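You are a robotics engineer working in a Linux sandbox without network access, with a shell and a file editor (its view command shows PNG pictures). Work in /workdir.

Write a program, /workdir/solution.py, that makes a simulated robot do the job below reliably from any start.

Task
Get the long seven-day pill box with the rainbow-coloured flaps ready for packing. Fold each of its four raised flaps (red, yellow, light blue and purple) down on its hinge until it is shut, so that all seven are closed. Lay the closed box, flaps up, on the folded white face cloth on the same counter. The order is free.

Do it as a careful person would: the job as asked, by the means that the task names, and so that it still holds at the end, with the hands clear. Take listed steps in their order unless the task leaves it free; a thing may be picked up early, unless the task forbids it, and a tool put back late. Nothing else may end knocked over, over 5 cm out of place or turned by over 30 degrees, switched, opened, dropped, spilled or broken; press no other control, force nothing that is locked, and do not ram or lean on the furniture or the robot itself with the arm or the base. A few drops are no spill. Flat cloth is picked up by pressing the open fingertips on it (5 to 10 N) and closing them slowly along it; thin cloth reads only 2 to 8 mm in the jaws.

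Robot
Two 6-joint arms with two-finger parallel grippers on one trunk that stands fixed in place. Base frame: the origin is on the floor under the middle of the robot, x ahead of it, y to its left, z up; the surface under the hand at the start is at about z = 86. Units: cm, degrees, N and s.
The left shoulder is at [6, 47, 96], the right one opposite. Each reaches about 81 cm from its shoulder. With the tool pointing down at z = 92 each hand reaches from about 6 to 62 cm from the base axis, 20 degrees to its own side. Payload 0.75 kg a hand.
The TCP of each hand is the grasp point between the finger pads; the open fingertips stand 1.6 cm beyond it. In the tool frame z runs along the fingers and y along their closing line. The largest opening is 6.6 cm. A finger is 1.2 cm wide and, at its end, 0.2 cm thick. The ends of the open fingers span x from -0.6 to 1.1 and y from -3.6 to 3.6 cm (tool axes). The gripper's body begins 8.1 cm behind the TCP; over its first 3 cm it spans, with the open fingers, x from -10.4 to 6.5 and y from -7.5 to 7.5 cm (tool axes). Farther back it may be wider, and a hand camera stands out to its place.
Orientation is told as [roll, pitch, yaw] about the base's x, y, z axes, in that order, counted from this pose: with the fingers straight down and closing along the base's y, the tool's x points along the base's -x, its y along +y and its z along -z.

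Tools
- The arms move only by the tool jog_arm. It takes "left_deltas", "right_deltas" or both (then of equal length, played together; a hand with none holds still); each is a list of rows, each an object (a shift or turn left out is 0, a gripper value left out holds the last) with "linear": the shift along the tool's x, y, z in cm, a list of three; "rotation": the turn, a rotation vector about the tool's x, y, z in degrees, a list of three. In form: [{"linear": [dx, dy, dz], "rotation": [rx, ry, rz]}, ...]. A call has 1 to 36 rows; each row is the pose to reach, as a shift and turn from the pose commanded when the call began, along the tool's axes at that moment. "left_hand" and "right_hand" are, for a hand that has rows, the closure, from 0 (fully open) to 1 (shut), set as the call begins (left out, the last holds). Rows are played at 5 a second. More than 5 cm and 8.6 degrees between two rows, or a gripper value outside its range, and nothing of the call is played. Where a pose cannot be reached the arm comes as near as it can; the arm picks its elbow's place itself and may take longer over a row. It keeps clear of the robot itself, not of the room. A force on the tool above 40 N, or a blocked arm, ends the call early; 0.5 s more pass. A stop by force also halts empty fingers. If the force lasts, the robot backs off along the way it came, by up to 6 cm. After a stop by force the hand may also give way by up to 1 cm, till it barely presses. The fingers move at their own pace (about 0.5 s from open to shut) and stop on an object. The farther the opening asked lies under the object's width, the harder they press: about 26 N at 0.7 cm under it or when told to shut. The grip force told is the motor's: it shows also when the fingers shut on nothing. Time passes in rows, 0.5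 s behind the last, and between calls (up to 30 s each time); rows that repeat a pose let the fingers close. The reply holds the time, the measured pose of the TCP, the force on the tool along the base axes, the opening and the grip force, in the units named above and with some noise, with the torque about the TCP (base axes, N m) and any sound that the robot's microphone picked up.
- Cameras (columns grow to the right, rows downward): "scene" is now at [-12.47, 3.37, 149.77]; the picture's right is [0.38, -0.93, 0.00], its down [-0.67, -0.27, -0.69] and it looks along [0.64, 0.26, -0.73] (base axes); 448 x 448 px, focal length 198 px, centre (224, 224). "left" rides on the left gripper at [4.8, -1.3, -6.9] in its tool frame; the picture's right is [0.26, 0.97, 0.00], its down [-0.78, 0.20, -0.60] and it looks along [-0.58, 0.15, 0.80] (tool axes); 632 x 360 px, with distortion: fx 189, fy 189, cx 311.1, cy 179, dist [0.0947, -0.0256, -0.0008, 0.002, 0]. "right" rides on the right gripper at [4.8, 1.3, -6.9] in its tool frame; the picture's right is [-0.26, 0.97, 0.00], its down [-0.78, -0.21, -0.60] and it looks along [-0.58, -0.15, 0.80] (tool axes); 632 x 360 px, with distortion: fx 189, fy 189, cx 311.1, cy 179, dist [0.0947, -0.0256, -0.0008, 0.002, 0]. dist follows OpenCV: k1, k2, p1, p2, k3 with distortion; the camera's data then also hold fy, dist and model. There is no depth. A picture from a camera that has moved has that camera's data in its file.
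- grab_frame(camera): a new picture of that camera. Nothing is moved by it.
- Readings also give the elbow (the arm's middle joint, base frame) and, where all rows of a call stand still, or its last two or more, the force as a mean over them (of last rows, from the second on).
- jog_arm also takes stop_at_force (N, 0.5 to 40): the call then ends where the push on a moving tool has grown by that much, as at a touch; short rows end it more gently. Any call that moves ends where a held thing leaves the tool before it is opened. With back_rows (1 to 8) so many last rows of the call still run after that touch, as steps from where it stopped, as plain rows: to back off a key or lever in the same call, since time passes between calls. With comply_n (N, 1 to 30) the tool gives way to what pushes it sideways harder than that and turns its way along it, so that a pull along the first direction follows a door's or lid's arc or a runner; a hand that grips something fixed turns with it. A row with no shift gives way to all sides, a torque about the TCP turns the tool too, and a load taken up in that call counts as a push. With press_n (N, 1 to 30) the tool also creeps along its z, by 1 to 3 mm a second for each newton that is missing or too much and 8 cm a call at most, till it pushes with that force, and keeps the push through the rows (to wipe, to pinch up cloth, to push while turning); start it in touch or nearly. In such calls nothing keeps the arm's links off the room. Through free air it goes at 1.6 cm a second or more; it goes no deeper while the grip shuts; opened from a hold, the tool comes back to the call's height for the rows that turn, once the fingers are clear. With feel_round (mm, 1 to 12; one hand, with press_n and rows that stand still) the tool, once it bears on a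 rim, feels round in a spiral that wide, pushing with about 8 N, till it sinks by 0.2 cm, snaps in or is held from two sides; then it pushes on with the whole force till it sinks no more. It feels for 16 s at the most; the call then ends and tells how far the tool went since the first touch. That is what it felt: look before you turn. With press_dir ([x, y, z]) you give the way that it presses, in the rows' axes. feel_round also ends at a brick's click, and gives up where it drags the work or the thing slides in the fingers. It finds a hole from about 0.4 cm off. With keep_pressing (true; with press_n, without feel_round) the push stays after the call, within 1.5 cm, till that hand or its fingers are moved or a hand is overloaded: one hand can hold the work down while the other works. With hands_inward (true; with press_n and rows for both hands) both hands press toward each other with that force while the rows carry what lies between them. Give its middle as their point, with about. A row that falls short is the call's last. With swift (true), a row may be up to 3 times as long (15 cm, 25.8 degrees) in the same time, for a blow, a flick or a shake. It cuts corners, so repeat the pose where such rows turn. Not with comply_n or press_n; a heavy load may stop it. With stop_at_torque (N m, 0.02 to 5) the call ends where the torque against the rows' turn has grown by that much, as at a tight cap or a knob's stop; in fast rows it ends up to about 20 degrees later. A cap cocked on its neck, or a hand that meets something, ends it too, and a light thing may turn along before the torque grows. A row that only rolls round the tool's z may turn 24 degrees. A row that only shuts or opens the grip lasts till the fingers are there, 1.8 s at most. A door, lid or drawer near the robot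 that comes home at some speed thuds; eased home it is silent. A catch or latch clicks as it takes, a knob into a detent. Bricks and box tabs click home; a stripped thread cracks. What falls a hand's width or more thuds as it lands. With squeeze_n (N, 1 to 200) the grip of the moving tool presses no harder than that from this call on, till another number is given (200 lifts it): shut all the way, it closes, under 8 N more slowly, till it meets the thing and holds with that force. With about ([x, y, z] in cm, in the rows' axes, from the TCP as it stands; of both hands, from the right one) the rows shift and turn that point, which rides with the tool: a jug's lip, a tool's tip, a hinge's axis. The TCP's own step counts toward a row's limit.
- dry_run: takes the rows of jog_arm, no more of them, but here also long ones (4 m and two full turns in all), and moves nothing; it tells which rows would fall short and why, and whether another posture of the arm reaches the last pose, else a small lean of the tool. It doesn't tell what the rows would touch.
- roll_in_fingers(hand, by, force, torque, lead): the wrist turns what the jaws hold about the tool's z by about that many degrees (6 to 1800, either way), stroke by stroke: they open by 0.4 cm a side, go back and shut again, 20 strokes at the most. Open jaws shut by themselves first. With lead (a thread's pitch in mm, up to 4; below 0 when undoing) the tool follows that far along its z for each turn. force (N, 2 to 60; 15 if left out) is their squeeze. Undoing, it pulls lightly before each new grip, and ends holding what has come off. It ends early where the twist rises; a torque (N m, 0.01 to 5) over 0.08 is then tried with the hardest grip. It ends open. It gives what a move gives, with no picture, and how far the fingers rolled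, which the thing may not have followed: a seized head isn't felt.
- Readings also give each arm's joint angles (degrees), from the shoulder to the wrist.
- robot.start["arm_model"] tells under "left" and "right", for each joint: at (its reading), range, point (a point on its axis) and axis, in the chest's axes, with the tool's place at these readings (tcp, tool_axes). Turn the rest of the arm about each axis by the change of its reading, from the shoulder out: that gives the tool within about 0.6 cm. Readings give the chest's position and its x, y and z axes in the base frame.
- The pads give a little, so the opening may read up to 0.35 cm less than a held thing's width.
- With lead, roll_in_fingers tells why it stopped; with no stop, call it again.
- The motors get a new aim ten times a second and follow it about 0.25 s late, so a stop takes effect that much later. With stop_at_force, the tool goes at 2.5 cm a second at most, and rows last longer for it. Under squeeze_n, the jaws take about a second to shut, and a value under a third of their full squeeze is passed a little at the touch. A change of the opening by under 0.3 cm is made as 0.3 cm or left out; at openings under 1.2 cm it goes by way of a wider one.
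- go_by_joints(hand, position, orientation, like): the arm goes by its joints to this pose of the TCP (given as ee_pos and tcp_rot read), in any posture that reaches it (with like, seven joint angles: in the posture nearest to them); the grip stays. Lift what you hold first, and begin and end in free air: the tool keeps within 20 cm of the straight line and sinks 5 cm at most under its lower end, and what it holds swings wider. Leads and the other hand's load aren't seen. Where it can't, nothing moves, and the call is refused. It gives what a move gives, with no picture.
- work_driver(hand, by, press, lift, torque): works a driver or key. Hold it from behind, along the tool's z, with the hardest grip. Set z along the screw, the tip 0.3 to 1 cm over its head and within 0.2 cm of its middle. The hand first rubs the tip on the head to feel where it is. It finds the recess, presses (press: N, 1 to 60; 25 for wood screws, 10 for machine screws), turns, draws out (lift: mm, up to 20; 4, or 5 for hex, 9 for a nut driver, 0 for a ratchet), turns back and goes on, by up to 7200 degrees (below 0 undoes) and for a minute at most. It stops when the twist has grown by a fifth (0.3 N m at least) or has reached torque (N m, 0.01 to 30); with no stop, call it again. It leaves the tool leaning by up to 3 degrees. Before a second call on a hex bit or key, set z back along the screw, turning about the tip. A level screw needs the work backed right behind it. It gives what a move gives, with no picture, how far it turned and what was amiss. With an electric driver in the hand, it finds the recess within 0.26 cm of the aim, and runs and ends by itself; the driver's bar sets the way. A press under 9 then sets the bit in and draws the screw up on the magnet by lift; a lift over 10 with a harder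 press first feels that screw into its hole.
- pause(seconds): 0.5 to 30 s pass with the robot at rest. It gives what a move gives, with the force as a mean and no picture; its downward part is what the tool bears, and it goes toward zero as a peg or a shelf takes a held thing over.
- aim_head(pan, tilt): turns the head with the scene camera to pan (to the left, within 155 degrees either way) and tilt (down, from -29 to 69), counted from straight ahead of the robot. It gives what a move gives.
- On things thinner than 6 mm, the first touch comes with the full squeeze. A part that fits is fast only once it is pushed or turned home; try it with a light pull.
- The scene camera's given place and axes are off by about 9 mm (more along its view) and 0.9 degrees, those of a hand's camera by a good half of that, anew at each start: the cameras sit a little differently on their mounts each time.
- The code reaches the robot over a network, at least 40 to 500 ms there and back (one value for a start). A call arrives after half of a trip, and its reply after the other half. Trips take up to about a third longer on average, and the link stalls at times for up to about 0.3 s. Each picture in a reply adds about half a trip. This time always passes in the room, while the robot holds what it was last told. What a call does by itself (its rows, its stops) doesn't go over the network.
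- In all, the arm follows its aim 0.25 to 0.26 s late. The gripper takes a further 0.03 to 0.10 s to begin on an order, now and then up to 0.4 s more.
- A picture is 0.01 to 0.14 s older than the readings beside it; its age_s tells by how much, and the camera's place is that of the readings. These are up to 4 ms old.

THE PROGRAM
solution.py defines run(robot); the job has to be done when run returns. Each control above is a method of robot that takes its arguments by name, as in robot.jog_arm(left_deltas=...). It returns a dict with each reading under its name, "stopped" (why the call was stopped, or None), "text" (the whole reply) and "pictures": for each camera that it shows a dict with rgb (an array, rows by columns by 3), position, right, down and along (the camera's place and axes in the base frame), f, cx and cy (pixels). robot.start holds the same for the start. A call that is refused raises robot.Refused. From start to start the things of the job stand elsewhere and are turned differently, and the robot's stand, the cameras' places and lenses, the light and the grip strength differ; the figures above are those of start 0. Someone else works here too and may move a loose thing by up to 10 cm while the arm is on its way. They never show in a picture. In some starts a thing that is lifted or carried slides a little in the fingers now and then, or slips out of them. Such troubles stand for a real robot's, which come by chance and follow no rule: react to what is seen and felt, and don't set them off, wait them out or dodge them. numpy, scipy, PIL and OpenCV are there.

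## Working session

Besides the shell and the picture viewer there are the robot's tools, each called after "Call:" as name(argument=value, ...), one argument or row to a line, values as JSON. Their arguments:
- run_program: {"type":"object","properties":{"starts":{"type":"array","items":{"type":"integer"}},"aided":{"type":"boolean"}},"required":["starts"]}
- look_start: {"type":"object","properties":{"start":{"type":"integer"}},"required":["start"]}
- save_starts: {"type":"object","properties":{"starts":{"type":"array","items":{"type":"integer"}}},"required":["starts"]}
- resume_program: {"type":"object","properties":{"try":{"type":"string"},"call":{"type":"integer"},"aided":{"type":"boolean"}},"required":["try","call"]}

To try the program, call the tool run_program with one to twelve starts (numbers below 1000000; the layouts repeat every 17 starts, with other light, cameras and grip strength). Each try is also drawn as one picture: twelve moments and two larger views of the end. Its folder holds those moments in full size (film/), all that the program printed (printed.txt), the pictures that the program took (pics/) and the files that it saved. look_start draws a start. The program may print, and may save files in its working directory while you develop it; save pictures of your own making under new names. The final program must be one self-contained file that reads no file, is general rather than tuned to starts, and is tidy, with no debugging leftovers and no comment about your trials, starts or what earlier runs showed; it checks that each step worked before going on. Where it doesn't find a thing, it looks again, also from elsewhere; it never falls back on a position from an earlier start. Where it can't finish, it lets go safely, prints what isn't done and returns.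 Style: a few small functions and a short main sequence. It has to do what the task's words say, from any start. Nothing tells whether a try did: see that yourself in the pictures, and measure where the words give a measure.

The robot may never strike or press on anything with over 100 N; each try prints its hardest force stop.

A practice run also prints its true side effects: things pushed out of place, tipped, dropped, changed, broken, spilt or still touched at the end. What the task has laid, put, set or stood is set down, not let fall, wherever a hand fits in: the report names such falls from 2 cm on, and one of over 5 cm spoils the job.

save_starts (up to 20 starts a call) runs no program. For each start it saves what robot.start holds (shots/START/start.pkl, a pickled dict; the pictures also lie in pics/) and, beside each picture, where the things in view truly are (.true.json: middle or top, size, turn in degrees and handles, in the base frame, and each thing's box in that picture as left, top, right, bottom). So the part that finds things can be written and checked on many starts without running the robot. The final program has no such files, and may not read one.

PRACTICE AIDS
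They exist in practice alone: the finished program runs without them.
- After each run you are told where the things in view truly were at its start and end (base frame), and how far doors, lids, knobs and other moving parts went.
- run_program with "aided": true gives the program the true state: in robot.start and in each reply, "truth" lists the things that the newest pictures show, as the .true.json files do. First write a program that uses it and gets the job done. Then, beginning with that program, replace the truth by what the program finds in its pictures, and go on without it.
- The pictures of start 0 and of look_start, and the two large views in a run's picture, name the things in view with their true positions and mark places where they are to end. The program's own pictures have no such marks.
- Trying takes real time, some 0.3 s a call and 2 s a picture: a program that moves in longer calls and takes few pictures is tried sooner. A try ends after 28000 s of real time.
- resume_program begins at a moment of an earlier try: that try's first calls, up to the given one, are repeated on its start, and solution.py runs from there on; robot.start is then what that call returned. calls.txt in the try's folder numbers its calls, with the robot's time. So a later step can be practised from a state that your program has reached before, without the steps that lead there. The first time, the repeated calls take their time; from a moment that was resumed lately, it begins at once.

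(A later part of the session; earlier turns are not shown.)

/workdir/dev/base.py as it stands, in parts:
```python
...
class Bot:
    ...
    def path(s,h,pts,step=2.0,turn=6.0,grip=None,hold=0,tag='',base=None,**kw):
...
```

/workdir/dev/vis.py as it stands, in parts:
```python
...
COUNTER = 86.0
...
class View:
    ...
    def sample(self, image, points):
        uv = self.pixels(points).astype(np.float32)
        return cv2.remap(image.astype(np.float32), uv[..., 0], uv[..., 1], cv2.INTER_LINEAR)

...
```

```bash
cd /workdir && ls -la . dev runs && cat dev/base.py && cat dev/vis.py
```

```text
.:
total 36
drwxr-xr-x  7 agent agent 4096 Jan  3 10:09 .
drwxr-xr-x 22 root  root  4096 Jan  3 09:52 ..
drwxr-xr-x  2 agent agent 4096 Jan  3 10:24 dev
drwxr-xr-x  2 agent agent 4096 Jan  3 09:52 pics
drwxr-xr-x 12 agent agent 4096 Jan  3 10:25 runs
drwxr-xr-x 19 agent agent 4096 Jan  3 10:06 shots
-rw-r--r--  1 agent agent 2391 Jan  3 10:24 solution.py
drwxr-xr-x  3 agent agent 4096 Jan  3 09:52 start0
-rw-r--r--  1 agent agent  977 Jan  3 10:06 tools_sum.py

dev:
total 56
drwxr-xr-x 2 agent agent 4096 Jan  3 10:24 .
drwxr-xr-x 7 agent agent 4096 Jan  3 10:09 ..
-rw-r--r-- 1 agent agent 2029 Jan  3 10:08 base.py
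-rw-r--r-- 1 agent agent 1367 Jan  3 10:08 e1.py
-rw-r--r-- 1 agent agent 1889 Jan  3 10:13 e2.py
-rw-r--r-- 1 agent agent  362 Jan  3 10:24 e3.py
-rw-r--r-- 1 agent agent  642 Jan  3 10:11 mont.py
-rw-r--r-- 1 agent agent 1206 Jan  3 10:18 t1.py
-rw-r--r-- 1 agent agent 1368 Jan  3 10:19 t2.py
-rw-r--r-- 1 agent agent 2079 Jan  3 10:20 t3.py
-rw-r--r-- 1 agent agent 2488 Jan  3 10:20 t4.py
-rw-r--r-- 1 agent agent 2069 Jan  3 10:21 t5.py
-rw-r--r-- 1 agent agent 5854 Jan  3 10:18 vis.py

runs:
total 48
drwxr-xr-x 12 agent agent 4096 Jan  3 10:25 .
drwxr-xr-x  7 agent agent 4096 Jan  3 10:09 ..
drwxr-xr-x  4 agent agent 4096 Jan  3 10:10 002_start4
drwxr-xr-x  4 agent agent 4096 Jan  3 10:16 003_start3
drwxr-xr-x  4 agent agent 4096 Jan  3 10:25 004_start1
drwxr-xr-x  4 agent agent 4096 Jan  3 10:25 004_start11
drwxr-xr-x  4 agent agent 4096 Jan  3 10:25 004_start12
drwxr-xr-x  4 agent agent 4096 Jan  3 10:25 004_start15
drwxr-xr-x  4 agent agent 4096 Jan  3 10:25 004_start16
drwxr-xr-x  4 agent agent 4096 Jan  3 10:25 004_start6
drwxr-xr-x  4 agent agent 4096 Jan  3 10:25 004_start7
drwxr-xr-x  4 agent agent 4096 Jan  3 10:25 004_start9
import numpy as np, pickle, time
from scipy.spatial.transform import Rotation as Rot
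DOWN = np.diag([-1.0, 1.0, -1.0])
def rot(rpy): return Rot.from_euler('xyz', rpy, degrees=True).as_matrix() @ DOWN
def rv(v): return Rot.from_rotvec(np.asarray(v,float), degrees=True).as_matrix()
LOG=[]
class Bot:
    def __init__(s, robot):
        s.r=robot; s.now=robot.start; s.truth={}; s.note(robot.start,'start')
        s.cmd={h:s.pose(h) for h in ('left','right')}
    def note(s,rep,tag):
        if 'left_ee_pos' in rep: s.now=rep
        for t in rep.get('truth',[]) if isinstance(rep.get('truth'),list) else rep.get('truth',{}).get('things',[]):
            s.truth[t['name']]=t
        LOG.append((tag,rep))
        return rep
    def pose(s,h): return np.array(s.now[h+'_ee_pos'],float), rot(s.now[h+'_tcp_rot'])
    def path(s,h,pts,step=2.0,turn=6.0,grip=None,hold=0,tag='',base=None,**kw):
        p0,R0=base or s.cmd[h]; rows=[]; pa,Ra=p0,R0
        for p,R in pts:
            p=np.array(p,float); w=Rot.from_matrix(Ra.T@R).as_rotvec(degrees=True)
            n=max(1,int(np.ceil(max(np.linalg.norm(p-pa)/step,np.linalg.norm(w)/turn))))
            for k in range(1,n+1):
                q=pa+(p-pa)*k/n; Q=Ra@rv(w*k/n)
                rows.append({'linear':(R0.T@(q-p0)).tolist(),'rotation':Rot.from_matrix(R0.T@Q).as_rotvec(degrees=True).tolist()})
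            pa,Ra=p,R
        rows+=rows[-1:]*hold
        a={h+'_deltas':rows}
        if grip is not None: a[h+'_hand']=grip
        rep=s.note(s.r.jog_arm(**a,**kw),tag)
        s.cmd[h]=(pa,Ra)
        p,R=s.pose(h)
        print(tag,h,'t',rep['clock'],'err',np.round(p-pa,2),np.round(Rot.from_matrix(R@Ra.T).as_rotvec(degrees=True),1),'pos',p,'F',rep[h+'_wrist_force'],'w',rep[h+'_width'],'stop',rep['stopped'],list(rep['pictures']))
        return rep
    def lids(s):
        b=s.truth['pill box']
        print('   box',b['centre'],b['yaw'],b['tilt'],[(k[:3],t['now']) for k,t in s.truth.items() if 'lid of' in k])
def save(): pickle.dump(LOG,open('log.pkl','wb'))
import itertools
import cv2
import numpy as np
from scipy.optimize import least_squares
from scipy.spatial.transform import Rotation

DOWN = np.diag([-1.0, 1.0, -1.0])
COUNTER = 86.0
PITCH = 2.6
HINGE = np.array([0.0, 2.1, 2.3])
HUES = [(-18, 15), (15, 45), (45, 80), (95, 165), (178, 218), (222, 265), (268, 338)]
def slab(*spans): return np.array(list(itertools.product(*spans)))
PARTS = [slab((-1.22, 1.22), (-4.2, 0.0), (-0.05, 0.2)), slab((-0.7, 0.7), (-4.6, -4.1), (-0.1, 0.08))]

def turn(vector): return Rotation.from_rotvec(np.array(vector, float), degrees=True).as_matrix()
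def rot(rpy): return Rotation.from_euler('xyz', rpy, degrees=True).as_matrix() @ DOWN

class View:
    def __init__(self, pic):
        self.rgb = pic['rgb']
        self.origin = np.array(pic['position'], float)
        self.axes = np.array([pic['right'], pic['down'], pic['along']], float).T
        self.f = pic['f']
        self.K = np.array([[pic['f'], 0, pic['cx']], [0, pic.get('fy', pic['f']), pic['cy']], [0, 0, 1.0]])
        self.dist = np.array(pic.get('dist', np.zeros(5)), float)
    def flat(self, points):
        local = (points - self.origin) @ self.axes
        return local[..., :2] / np.maximum(local[..., 2:], 0.3)
    def pixels(self, points):
        xy = self.flat(points)
        r2 = np.minimum((xy ** 2).sum(-1, keepdims=True), 3.5)
        return xy * (1 + self.dist[0] * r2 + self.dist[1] * r2 ** 2) * self.K.diagonal()[:2] + self.K[:2, 2] - 0.5
    def unbend(self, pixels):
        return cv2.undistortPoints(np.array(pixels, float).reshape(-1, 1, 2) + 0.5, self.K, self.dist).reshape(-1, 2)
    def sample(self, image, points):
        uv = self.pixels(points).astype(np.float32)
        return cv2.remap(image.astype(np.float32), uv[..., 0], uv[..., 1], cv2.INTER_LINEAR)

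def flap_masks(rgb):
    hue, sat, val = cv2.split(cv2.cvtColor(cv2.GaussianBlur(rgb.astype(np.float32) / 255, (0, 0), 0.6), cv2.COLOR_RGB2HSV))
    hue = (hue + 20) % 360 - 20
    hue = np.where((hue > 15) & (hue < 60), hue + 12 * (1 - val), hue)
    least = [0.42, 0.52, 0.48, 0.33, 0.36, 0.35, 0.33]
    return [(hue >= lo) & (hue < hi) & (sat > s) & (sat * val > 0.11) for (lo, hi), s in zip(HUES, least)]

STEP=0.5
GRID = np.stack(np.meshgrid(np.arange(12, 68, STEP), np.arange(-62, 50, STEP), [COUNTER], indexing='ij'), -1)[:, :, 0]
def rect(yaw, centre, half, n=26):
    g = np.stack(np.mgrid[-n:n + 1, -n:n + 1], -1) * STEP @ turn([0, 0, yaw])[:2, :2]
    k = np.clip((np.array(half) - np.abs(g - centre)) / STEP + 0.5, 0, 1).prod(-1)
    return (k / k.sum()).astype(np.float32)
def rough_box(view):
    maps = [view.sample(m, GRID + [0, 0, 2.5]) for m in flap_masks(view.rgb)]
    best = (0,)
    for yaw in range(-180, 180, 6):
        score = sum(np.sqrt(np.maximum(cv2.filter2D(m, -1, rect(yaw, [(i - 3) * PITCH, 0], [1.2, 2.2]),borderType=cv2.BORDER_CONSTANT), 0))*(1 if i%2 else 0.3) for i, m in enumerate(maps))
        at = np.unravel_index(score.argmax(), score.shape)
        if score[at] > best[0]: best = (score[at], GRID[at], yaw)
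    return best

def flap_parts(i, angle, pos, axes):
    return [pos + (HINGE + [(i - 3) * PITCH, 0, 0] + part @ turn([-angle, 0, 0]).T) @ axes.T for part in PARTS]
def outside(points, corners):
    hull = corners[cv2.convexHull(corners.astype(np.float32), returnPoints=False)[:, 0]]
    edge = np.roll(hull, -1, 0) - hull
    normal = edge[:, ::-1] * [1, -1] / (np.linalg.norm(edge, axis=1, keepdims=True) + 1e-9)
    return (points @ normal.T - (hull * normal).sum(1)).max(1)
def misfit(view, points, i, angle, pos, axes):
    return view.f * np.min([outside(points, view.flat(part)) for part in flap_parts(i, angle, pos, axes)], 0)
def outlines(view):
    dark = cv2.dilate((view.rgb.max(2) < 30).astype(np.uint8), np.ones((7, 7), np.uint8)) > 0
    dark[:2] = dark[-2:] = dark[:, :2] = dark[:, -2:] = True
    out = []
    for m in flap_masks(view.rgb):
        m = cv2.morphologyEx(m.astype(np.uint8), cv2.MORPH_OPEN, np.ones((2, 2), np.uint8),anchor=(0,0)) if 0 else m.astype(np.uint8)
        cs = [c[:, 0] for c in cv2.findContours(m, cv2.RETR_EXTERNAL, cv2.CHAIN_APPROX_NONE)[0] if len(c) > 16]
        p = np.concatenate(cs) if cs else np.zeros((0, 2), int)
        p = p[~dark[p[:, 1], p[:, 0]]][::2]
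        out.append(view.unbend(p) if len(p) else np.zeros((0, 2)))
    return out
def fit_box(view, pos, yaw):
    edges = outlines(view)
    x = np.r_[pos, yaw, 0, 0, np.zeros(7)]
    pose = lambda x: (x[:3], turn([x[4], x[5], 0]) @ turn([0, 0, x[3]]))
    for reach in (10, 4, 1.5):
        near = []
        for i, e in enumerate(edges):
            options = np.arange(0, 126, 5.0)
            errs = [misfit(view, e, i, a, *pose(x)) for a in options]
            k = np.argmax([(1 / (1 + (r / reach) ** 2)).sum() for r in errs])
            x[6 + i] = options[k]
            near.append(e[np.abs(errs[k]) < 3 * reach])
        start=x.copy()
        def residual(x):
            r = np.concatenate([misfit(view, e, i, x[6 + i], *pose(x)) + 0.5 for i, e in enumerate(near)])
            r = np.sign(r) * np.sqrt(np.log1p((r / reach*1.5) ** 2))*reach/1.5
            return np.r_[r, (x[2] - COUNTER) * 2, x[4:6] * 0.5, (x[6:]-start[6:])*0.1]
        sol = least_squares(residual, x, x_scale=[1,1,1]+[5]*3+[20]*7, max_nfev=15)
        x = sol.x
    good=[int((np.abs(misfit(view, e, i, x[6 + i], *pose(x))+0.5)<1.2).sum()) for i, e in enumerate(edges)]
    return x, pose(x), good, near
def draw(view, x, pose, near=None, z=2):
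    im = cv2.resize(view.rgb, None, fx=z, fy=z, interpolation=cv2.INTER_CUBIC)
    for i in range(7):
        for part in flap_parts(i, x[6 + i], *pose):
            uv = ((view.pixels(part) + 0.5) * z - 0.5).astype(np.float32)
            cv2.polylines(im, [np.round(cv2.convexHull(uv) * 16).astype(np.int32)], True, (255, 255, 255), 1, cv2.LINE_AA, 4)
    return im
```

```bash
cd /workdir && cat dev/t5.py && cat dev/t1.py && cat dev/e2.py dev/e3.py && cat dev/mont.py
```

```text
import sys,pickle,time; sys.path.insert(0,'/workdir/dev')
from vis import *
from scipy.optimize import minimize
np.set_printoptions(precision=2,suppress=True,linewidth=200)
OUT=np.array([[1.4,4.05,-0.6],[0.85,3.3,1.45],[-0.35,3.3,1.45],[-1.4,3.3,-0.6]])
def light(view): return np.log(np.clip(cv2.GaussianBlur(view.rgb.max(2).astype(np.float32),(0,0),1.0),15,120))
def score(view,L,p,R,shifts,gap,OUT):
    total=0
    for side in (-1,1):
        line=view.pixels(p+(OUT*[1,side,1]-shifts[:,None])@R.T)
        along=np.diff(line,axis=1)
        normal=side*gap*along[...,::-1]*[-1,1]/np.linalg.norm(along,axis=2,keepdims=True)
        for t in np.linspace(0.05,0.95,10):
            out,ins=(cv2.remap(L,(line[:,:-1]+t*along+n).astype(np.float32),None,cv2.INTER_LINEAR) for n in (normal,-normal))
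            total=total+np.tanh(out-ins).mean(1)/20
    return total
def shift(view,L,p,R,OUT):
    best=np.zeros(3)
    for step,gap in ((0.2,3),(0.04,1.5)):
        sh=best+step*slab(*[range(-9,10)]*3); sc=score(view,L,p,R,sh,gap,OUT); best=sh[sc.argmax()]
    return best,sc.max()
D=[]
for s in range(17):
    d=pickle.load(open(f'/workdir/shots/{s}/start.pkl','rb'))
    for h in ('left','right'):
        v=View(d['pictures'][h]); D.append((v,light(v),np.array(d[h+'_ee_pos']),rot(d[h+'_tcp_rot'])))
for it in range(4):
    S=[shift(*d,OUT) for d in D]; X=np.array([s[0] for s in S])
    print(np.mean([s[1] for s in S]),X.mean(0),X.std(0),X[::2].mean(0),X[1::2].mean(0))
    def make(z): return np.array([[z[0],z[1],OUT[0,2]],OUT[1],[z[2],3.3,z[3]],[z[4],z[5],OUT[3,2]]])
    f=lambda z:-np.mean([score(*d,x[None],1.5,make(z))[0] for d,x in zip(D,X)])
    z0=np.r_[OUT[0,:2],OUT[2,0],OUT[2,2],OUT[3,:2]]
    r=minimize(f,z0,method='Nelder-Mead',options=dict(maxfev=250,initial_simplex=np.vstack([z0,z0+0.15*np.eye(6)])))
    OUT=make(r.x); m=X.mean(0); OUT[:,[0,2]]-=m[[0,2]]; print(-r.fun,OUT.tolist())
t=time.time();S=[shift(*d,OUT) for d in D]; print((time.time()-t)/34)
for k in range(17): print(k,S[2*k][0],round(S[2*k][1],2),S[2*k+1][0],round(S[2*k+1][1],2))
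import sys,pickle,json,time; sys.path.insert(0,'/workdir/dev')
from vis import *
np.set_printoptions(precision=2,suppress=True,linewidth=200)
for s in range(17):
    d=pickle.load(open(f'shots/{s}/start.pkl','rb'))
    b=[t for t in json.load(open(f'shots/{s}/pics/000_scene.true.json'))['things'] if t['name']=='pill box'][0]
    t=time.time(); sc,p,y=rough_box(View(d['pictures']['scene']))
    print(s,round(sc,2),p[:2]-b['centre'][:2],(y-b['yaw']+180)%360-180,round(time.time()-t,2))
ims=[]
for run in ['002_start4','003_start3']:
    L=pickle.load(open(f'runs/{run}/log.pkl','rb'))
    box=None
    for tag,r in L:
        for t in r.get('truth',[]):
            if t['name']=='pill box': box=t
        if tag=='grab' and 'right' in r['pictures']:
            v=View(r['pictures']['right']); c=np.array(box['centre'])-[0,0,1.1]
            sc,p,y=rough_box(v); t=time.time()
            x,pose,good,near=fit_box(v,p,y)
            print(run,round(sc,2),p-c,(y-box['yaw']+180)%360-180,'fit',x[:3]-c,round((x[3]-box['yaw']+180)%360-180,1),x[4:6],np.round(x[6:]),good,round(time.time()-t,2))
            ims.append(draw(v,x,pose))
for k,i in enumerate(ims): cv2.imwrite(f'/tmp/f{k:02d}.png',i[...,::-1])
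def run(robot):
    try: main(robot)
    finally: save()
def main(robot):
    b=Bot(robot)
    G=lambda c: b.note(robot.grab_frame(camera=c),'grab')
    def settle(h,p,R,tag,n=3,**kw):
        b.path(h,[(p,R)],tag=tag,**kw)
        for k in range(n):
            q,Q=b.pose(h)
            if np.linalg.norm(q-p)<0.25: break
            b.path(h,[(b.cmd[h][0]+(p-q),R)],tag=tag+'+')
    b.path('left',[((22,20,108),rot([0,0,0])),((20,42,108),rot([0,0,0]))],tag='park',step=3)
    b.path('right',[((20,-12,118),rot([0,0,0]))],tag='show',step=3)
    b.note(robot.aim_head(pan=-15,tilt=40),'head')
    G('scene')
    for yaw in (70,160):
        b.path('right',[((20,-12,118),rot([0,0,yaw]))],tag='show',step=3,turn=8); G('scene')
    b.path('right',[((20,-42,108),rot([0,0,160]))],tag='park',step=3,turn=8)
    b.note(robot.aim_head(pan=0,tilt=50),'head'); G('scene')
    box=b.truth['pill box']; c=np.array(box['centre']); c[2]=86; B=rv([0,0,box['yaw']])
    R=rot([0,0,box['yaw']])
    P=lambda x,y,z: c+B@[x,y,z+1.5]
    b.path('right',[((22,-15,105),R),(P(0,0,12),R)],tag='over',step=3,turn=8); G('right')
    settle('right',P(0,0.8,8),R,'hover'); G('right')
    settle('right',P(0,0.8,3.5),R,'low'); G('right'); b.lids()
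    settle('right',P(0,0.0,3.5),R,'shift'); G('right'); b.lids()
    settle('right',P(0,0.0,0.7),R,'down'); G('right'); b.lids()
    r=b.path('right',[b.cmd['right']],grip=1.0,hold=5,squeeze_n=12,tag='grip'); print(r['text']); G('right'); b.lids()
    settle('right',P(0,0.0,3.2),R,'lift'); G('right'); G('scene'); b.lids()
    c=np.array([34,-2,86.]); R=rot([0,0,180]); B=rv([0,0,180])
    settle('right',P(0,0.0,3.2),R,'carry'); G('right'); b.lids()
    settle('right',P(0,0.0,0.7),R,'lower'); G('right'); b.lids()
    r=b.path('right',[b.cmd['right']],grip=0.0,hold=3,tag='open'); G('right'); b.lids()
    settle('right',P(0,0.0,10),R,'up'); G('right'); b.lids()
def run(robot):
    try: main(robot)
    finally: save()
def main(robot):
    b=Bot(robot)
    G=lambda c: b.note(robot.grab_frame(camera=c),'grab')
    for h,s in (('left',1),('right',-1)):
        p,R=b.pose(h)
        b.path(h,[((20,p[1],p[2]),R),((20,36*s,104),rot([0,0,0]))],tag='park',step=3.5)
    b.note(robot.aim_head(pan=0,tilt=50),'head'); G('scene')
import sys,glob
from PIL import Image,ImageDraw
def mont(files,out,cols=2,scale=1.0):
    ims=[Image.open(f).convert('RGB') for f in files]
    w=int(max(i.width for i in ims)*scale);h=int(max(i.height for i in ims)*scale)
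    im=Image.new('RGB',(w*cols,h*((len(ims)+cols-1)//cols)))
    for k,(i,f) in enumerate(zip(ims,files)):
        i=i.resize((int(i.width*scale),int(i.height*scale)),Image.LANCZOS)
        ImageDraw.Draw(i).text((3,3),'/'.join(f.split('/')[-3:]),fill=(255,0,255))
        im.paste(i,(w*(k%cols),h*(k//cols)))
    im.save(out)
if __name__=='__main__': mont(sys.argv[4:],sys.argv[1],int(sys.argv[2]),float(sys.argv[3]))
```

```bash
cd /workdir && cat > dev/t6.py <<'EOF'
import sys,pickle; sys.path.insert(0,'/workdir/dev')
from vis import *
np.set_printoptions(precision=2,suppress=True,linewidth=200)
ims=[];tops=[]
for s in (1,6,7,9,11,12,15,16):
    L=pickle.load(open(f'runs/004_start{s}/log.pkl','rb'))
    r=L[-1][1]; v=View(r['pictures']['scene'])
    ims.append(v.rgb)
    G=np.stack(np.meshgrid(np.arange(68,12,-.25), np.arange(50,-62,-.25), [COUNTER+1], indexing='ij'), -1)[:, :, 0]
    tops.append(v.sample(v.rgb,G).astype(np.uint8))
    if s==1:
        for t in r['truth']: print(t)
cv2.imwrite('/tmp/a.png',np.vstack([np.hstack(ims[:4]),np.hstack(ims[4:])])[...,::-1])
cv2.imwrite('/tmp/b.png',np.vstack([np.hstack(tops[i:i+2]) for i in (0,2,4,6)])[...,::-1])
EOF
python3 dev/t6.py
```

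```text
{'name': 'Monday lid of the pill box', 'centre': [50.5, 5.7, 90.5], 'handles': [[50.6, 5.5, 92.7]], 'moves': 'turns', 'axis': [0.97, 0.25, 0.0], 'pivot': [50.4, 6.2, 88.3], 'now': 100.0, 'shut_open': [0.0, 125.0]}
{'name': 'Wednesday lid of the pill box', 'centre': [45.5, 4.5, 90.5], 'handles': [[45.5, 4.2, 92.7]], 'moves': 'turns', 'axis': [0.97, 0.25, 0.0], 'pivot': [45.3, 4.9, 88.3], 'now': 100.0, 'shut_open': [0.0, 125.0]}
{'name': 'Friday lid of the pill box', 'centre': [40.4, 3.2, 90.5], 'handles': [[40.5, 2.9, 92.7]], 'moves': 'turns', 'axis': [0.97, 0.25, 0.0], 'pivot': [40.3, 3.6, 88.3], 'now': 100.0, 'shut_open': [0.0, 125.0]}
{'name': 'Sunday lid of the pill box', 'centre': [35.4, 1.9, 90.5], 'handles': [[35.4, 1.6, 92.7]], 'moves': 'turns', 'axis': [0.97, 0.25, 0.0], 'pivot': [35.3, 2.3, 88.3], 'now': 100.0, 'shut_open': [0.0, 125.0]}
{'name': 'pill box', 'centre': [42.3, 6.3, 87.1], 'size': [18.4, 4.2, 2.2], 'yaw': -166.0, 'tilt': 0, 'foot_top_z': [86.0, 88.2]}
{'name': 'face cloth', 'centre': [35.0, 18.6, 86.6], 'corners': [[47.1, 12.5, 86.3], [46.9, 24.4, 86.3], [22.9, 24.7, 86.3], [23.0, 12.6, 86.3]], 'top_z': 87.3, 'own_corners': [[22.9, 24.7, 86.3], [23.0, 24.2, 86.9], [47.0, 24.0, 86.9], [46.9, 24.4, 86.3]], 'lies_open': 0.52}
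{'name': 'hot towel cabinet door', 'centre': [44.7, 37.9, 105.9], 'handles': [[39.3, 20.5, 106.0]], 'moves': 'turns', 'axis': [0.0, 0.0, -1.0], 'pivot': [43.3, 58.8, 103.0], 'now': -0.0, 'shut_open': [0.0, 110.0]}
{'name': 'vitamin tablet', 'centre': [33.2, -19.0, 86.8], 'size': [1.6, 1.6, 0.6], 'yaw': -90.0, 'tilt': 0, 'foot_top_z': [86.5, 87.1]}
{'name': 'tablet dish', 'centre': [34.0, -17.8, 86.8], 'size': [8.0, 7.8, 1.5], 'yaw': -90.0, 'tilt': 0, 'foot_top_z': [86.0, 87.5]}
{'name': 'vitamin tablet', 'centre': [33.2, -16.6, 86.8], 'size': [1.6, 1.6, 0.6], 'yaw': -90.0, 'tilt': 0, 'foot_top_z': [86.5, 87.1]}
{'name': 'electric toothbrush', 'centre': [47.0, -35.5, 96.7], 'size': [2.9, 2.9, 21.5], 'yaw': -90.0, 'tilt': 0, 'foot_top_z': [86.0, 107.5], 'handles': [[47.0, -35.5, 97.5]]}
{'name': 'vitamin tablet', 'centre': [35.3, -17.8, 86.8], 'size': [1.6, 1.6, 0.6], 'yaw': -90.0, 'tilt': 0, 'foot_top_z': [86.5, 87.1]}
{'name': 'hot towel cabinet switch', 'centre': [44.8, 23.0, 89.4], 'handles': [[44.5, 23.5, 89.4]], 'moves': 'turns', 'axis': [0.0, 0.0, -1.0], 'pivot': [44.9, 23.0, 89.4], 'now': -7.0, 'shut_open': [-7.0, 7.0]}
{'name': 'face cleansing brush button', 'centre': [46.0, -48.5, 89.3], 'moves': 'slides', 'axis': [0.0, 0.0, -1.0], 'now': -0.0, 'shut_open': [0.0, 0.3]}
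{'name': 'face cleansing brush', 'centre': [46.0, -51.5, 87.5], 'size': [13.0, 4.0, 3.0], 'yaw': -90.0, 'tilt': 0, 'foot_top_z': [86.0, 89.0]}
{'name': 'face brush head', 'centre': [46.0, -55.5, 89.9], 'moves': 'turns', 'axis': [0.0, 0.0, 1.0], 'pivot': [46.0, -55.5, 89.0], 'now': 0.0, 'shut_open': [0.0, 360.0]}
```

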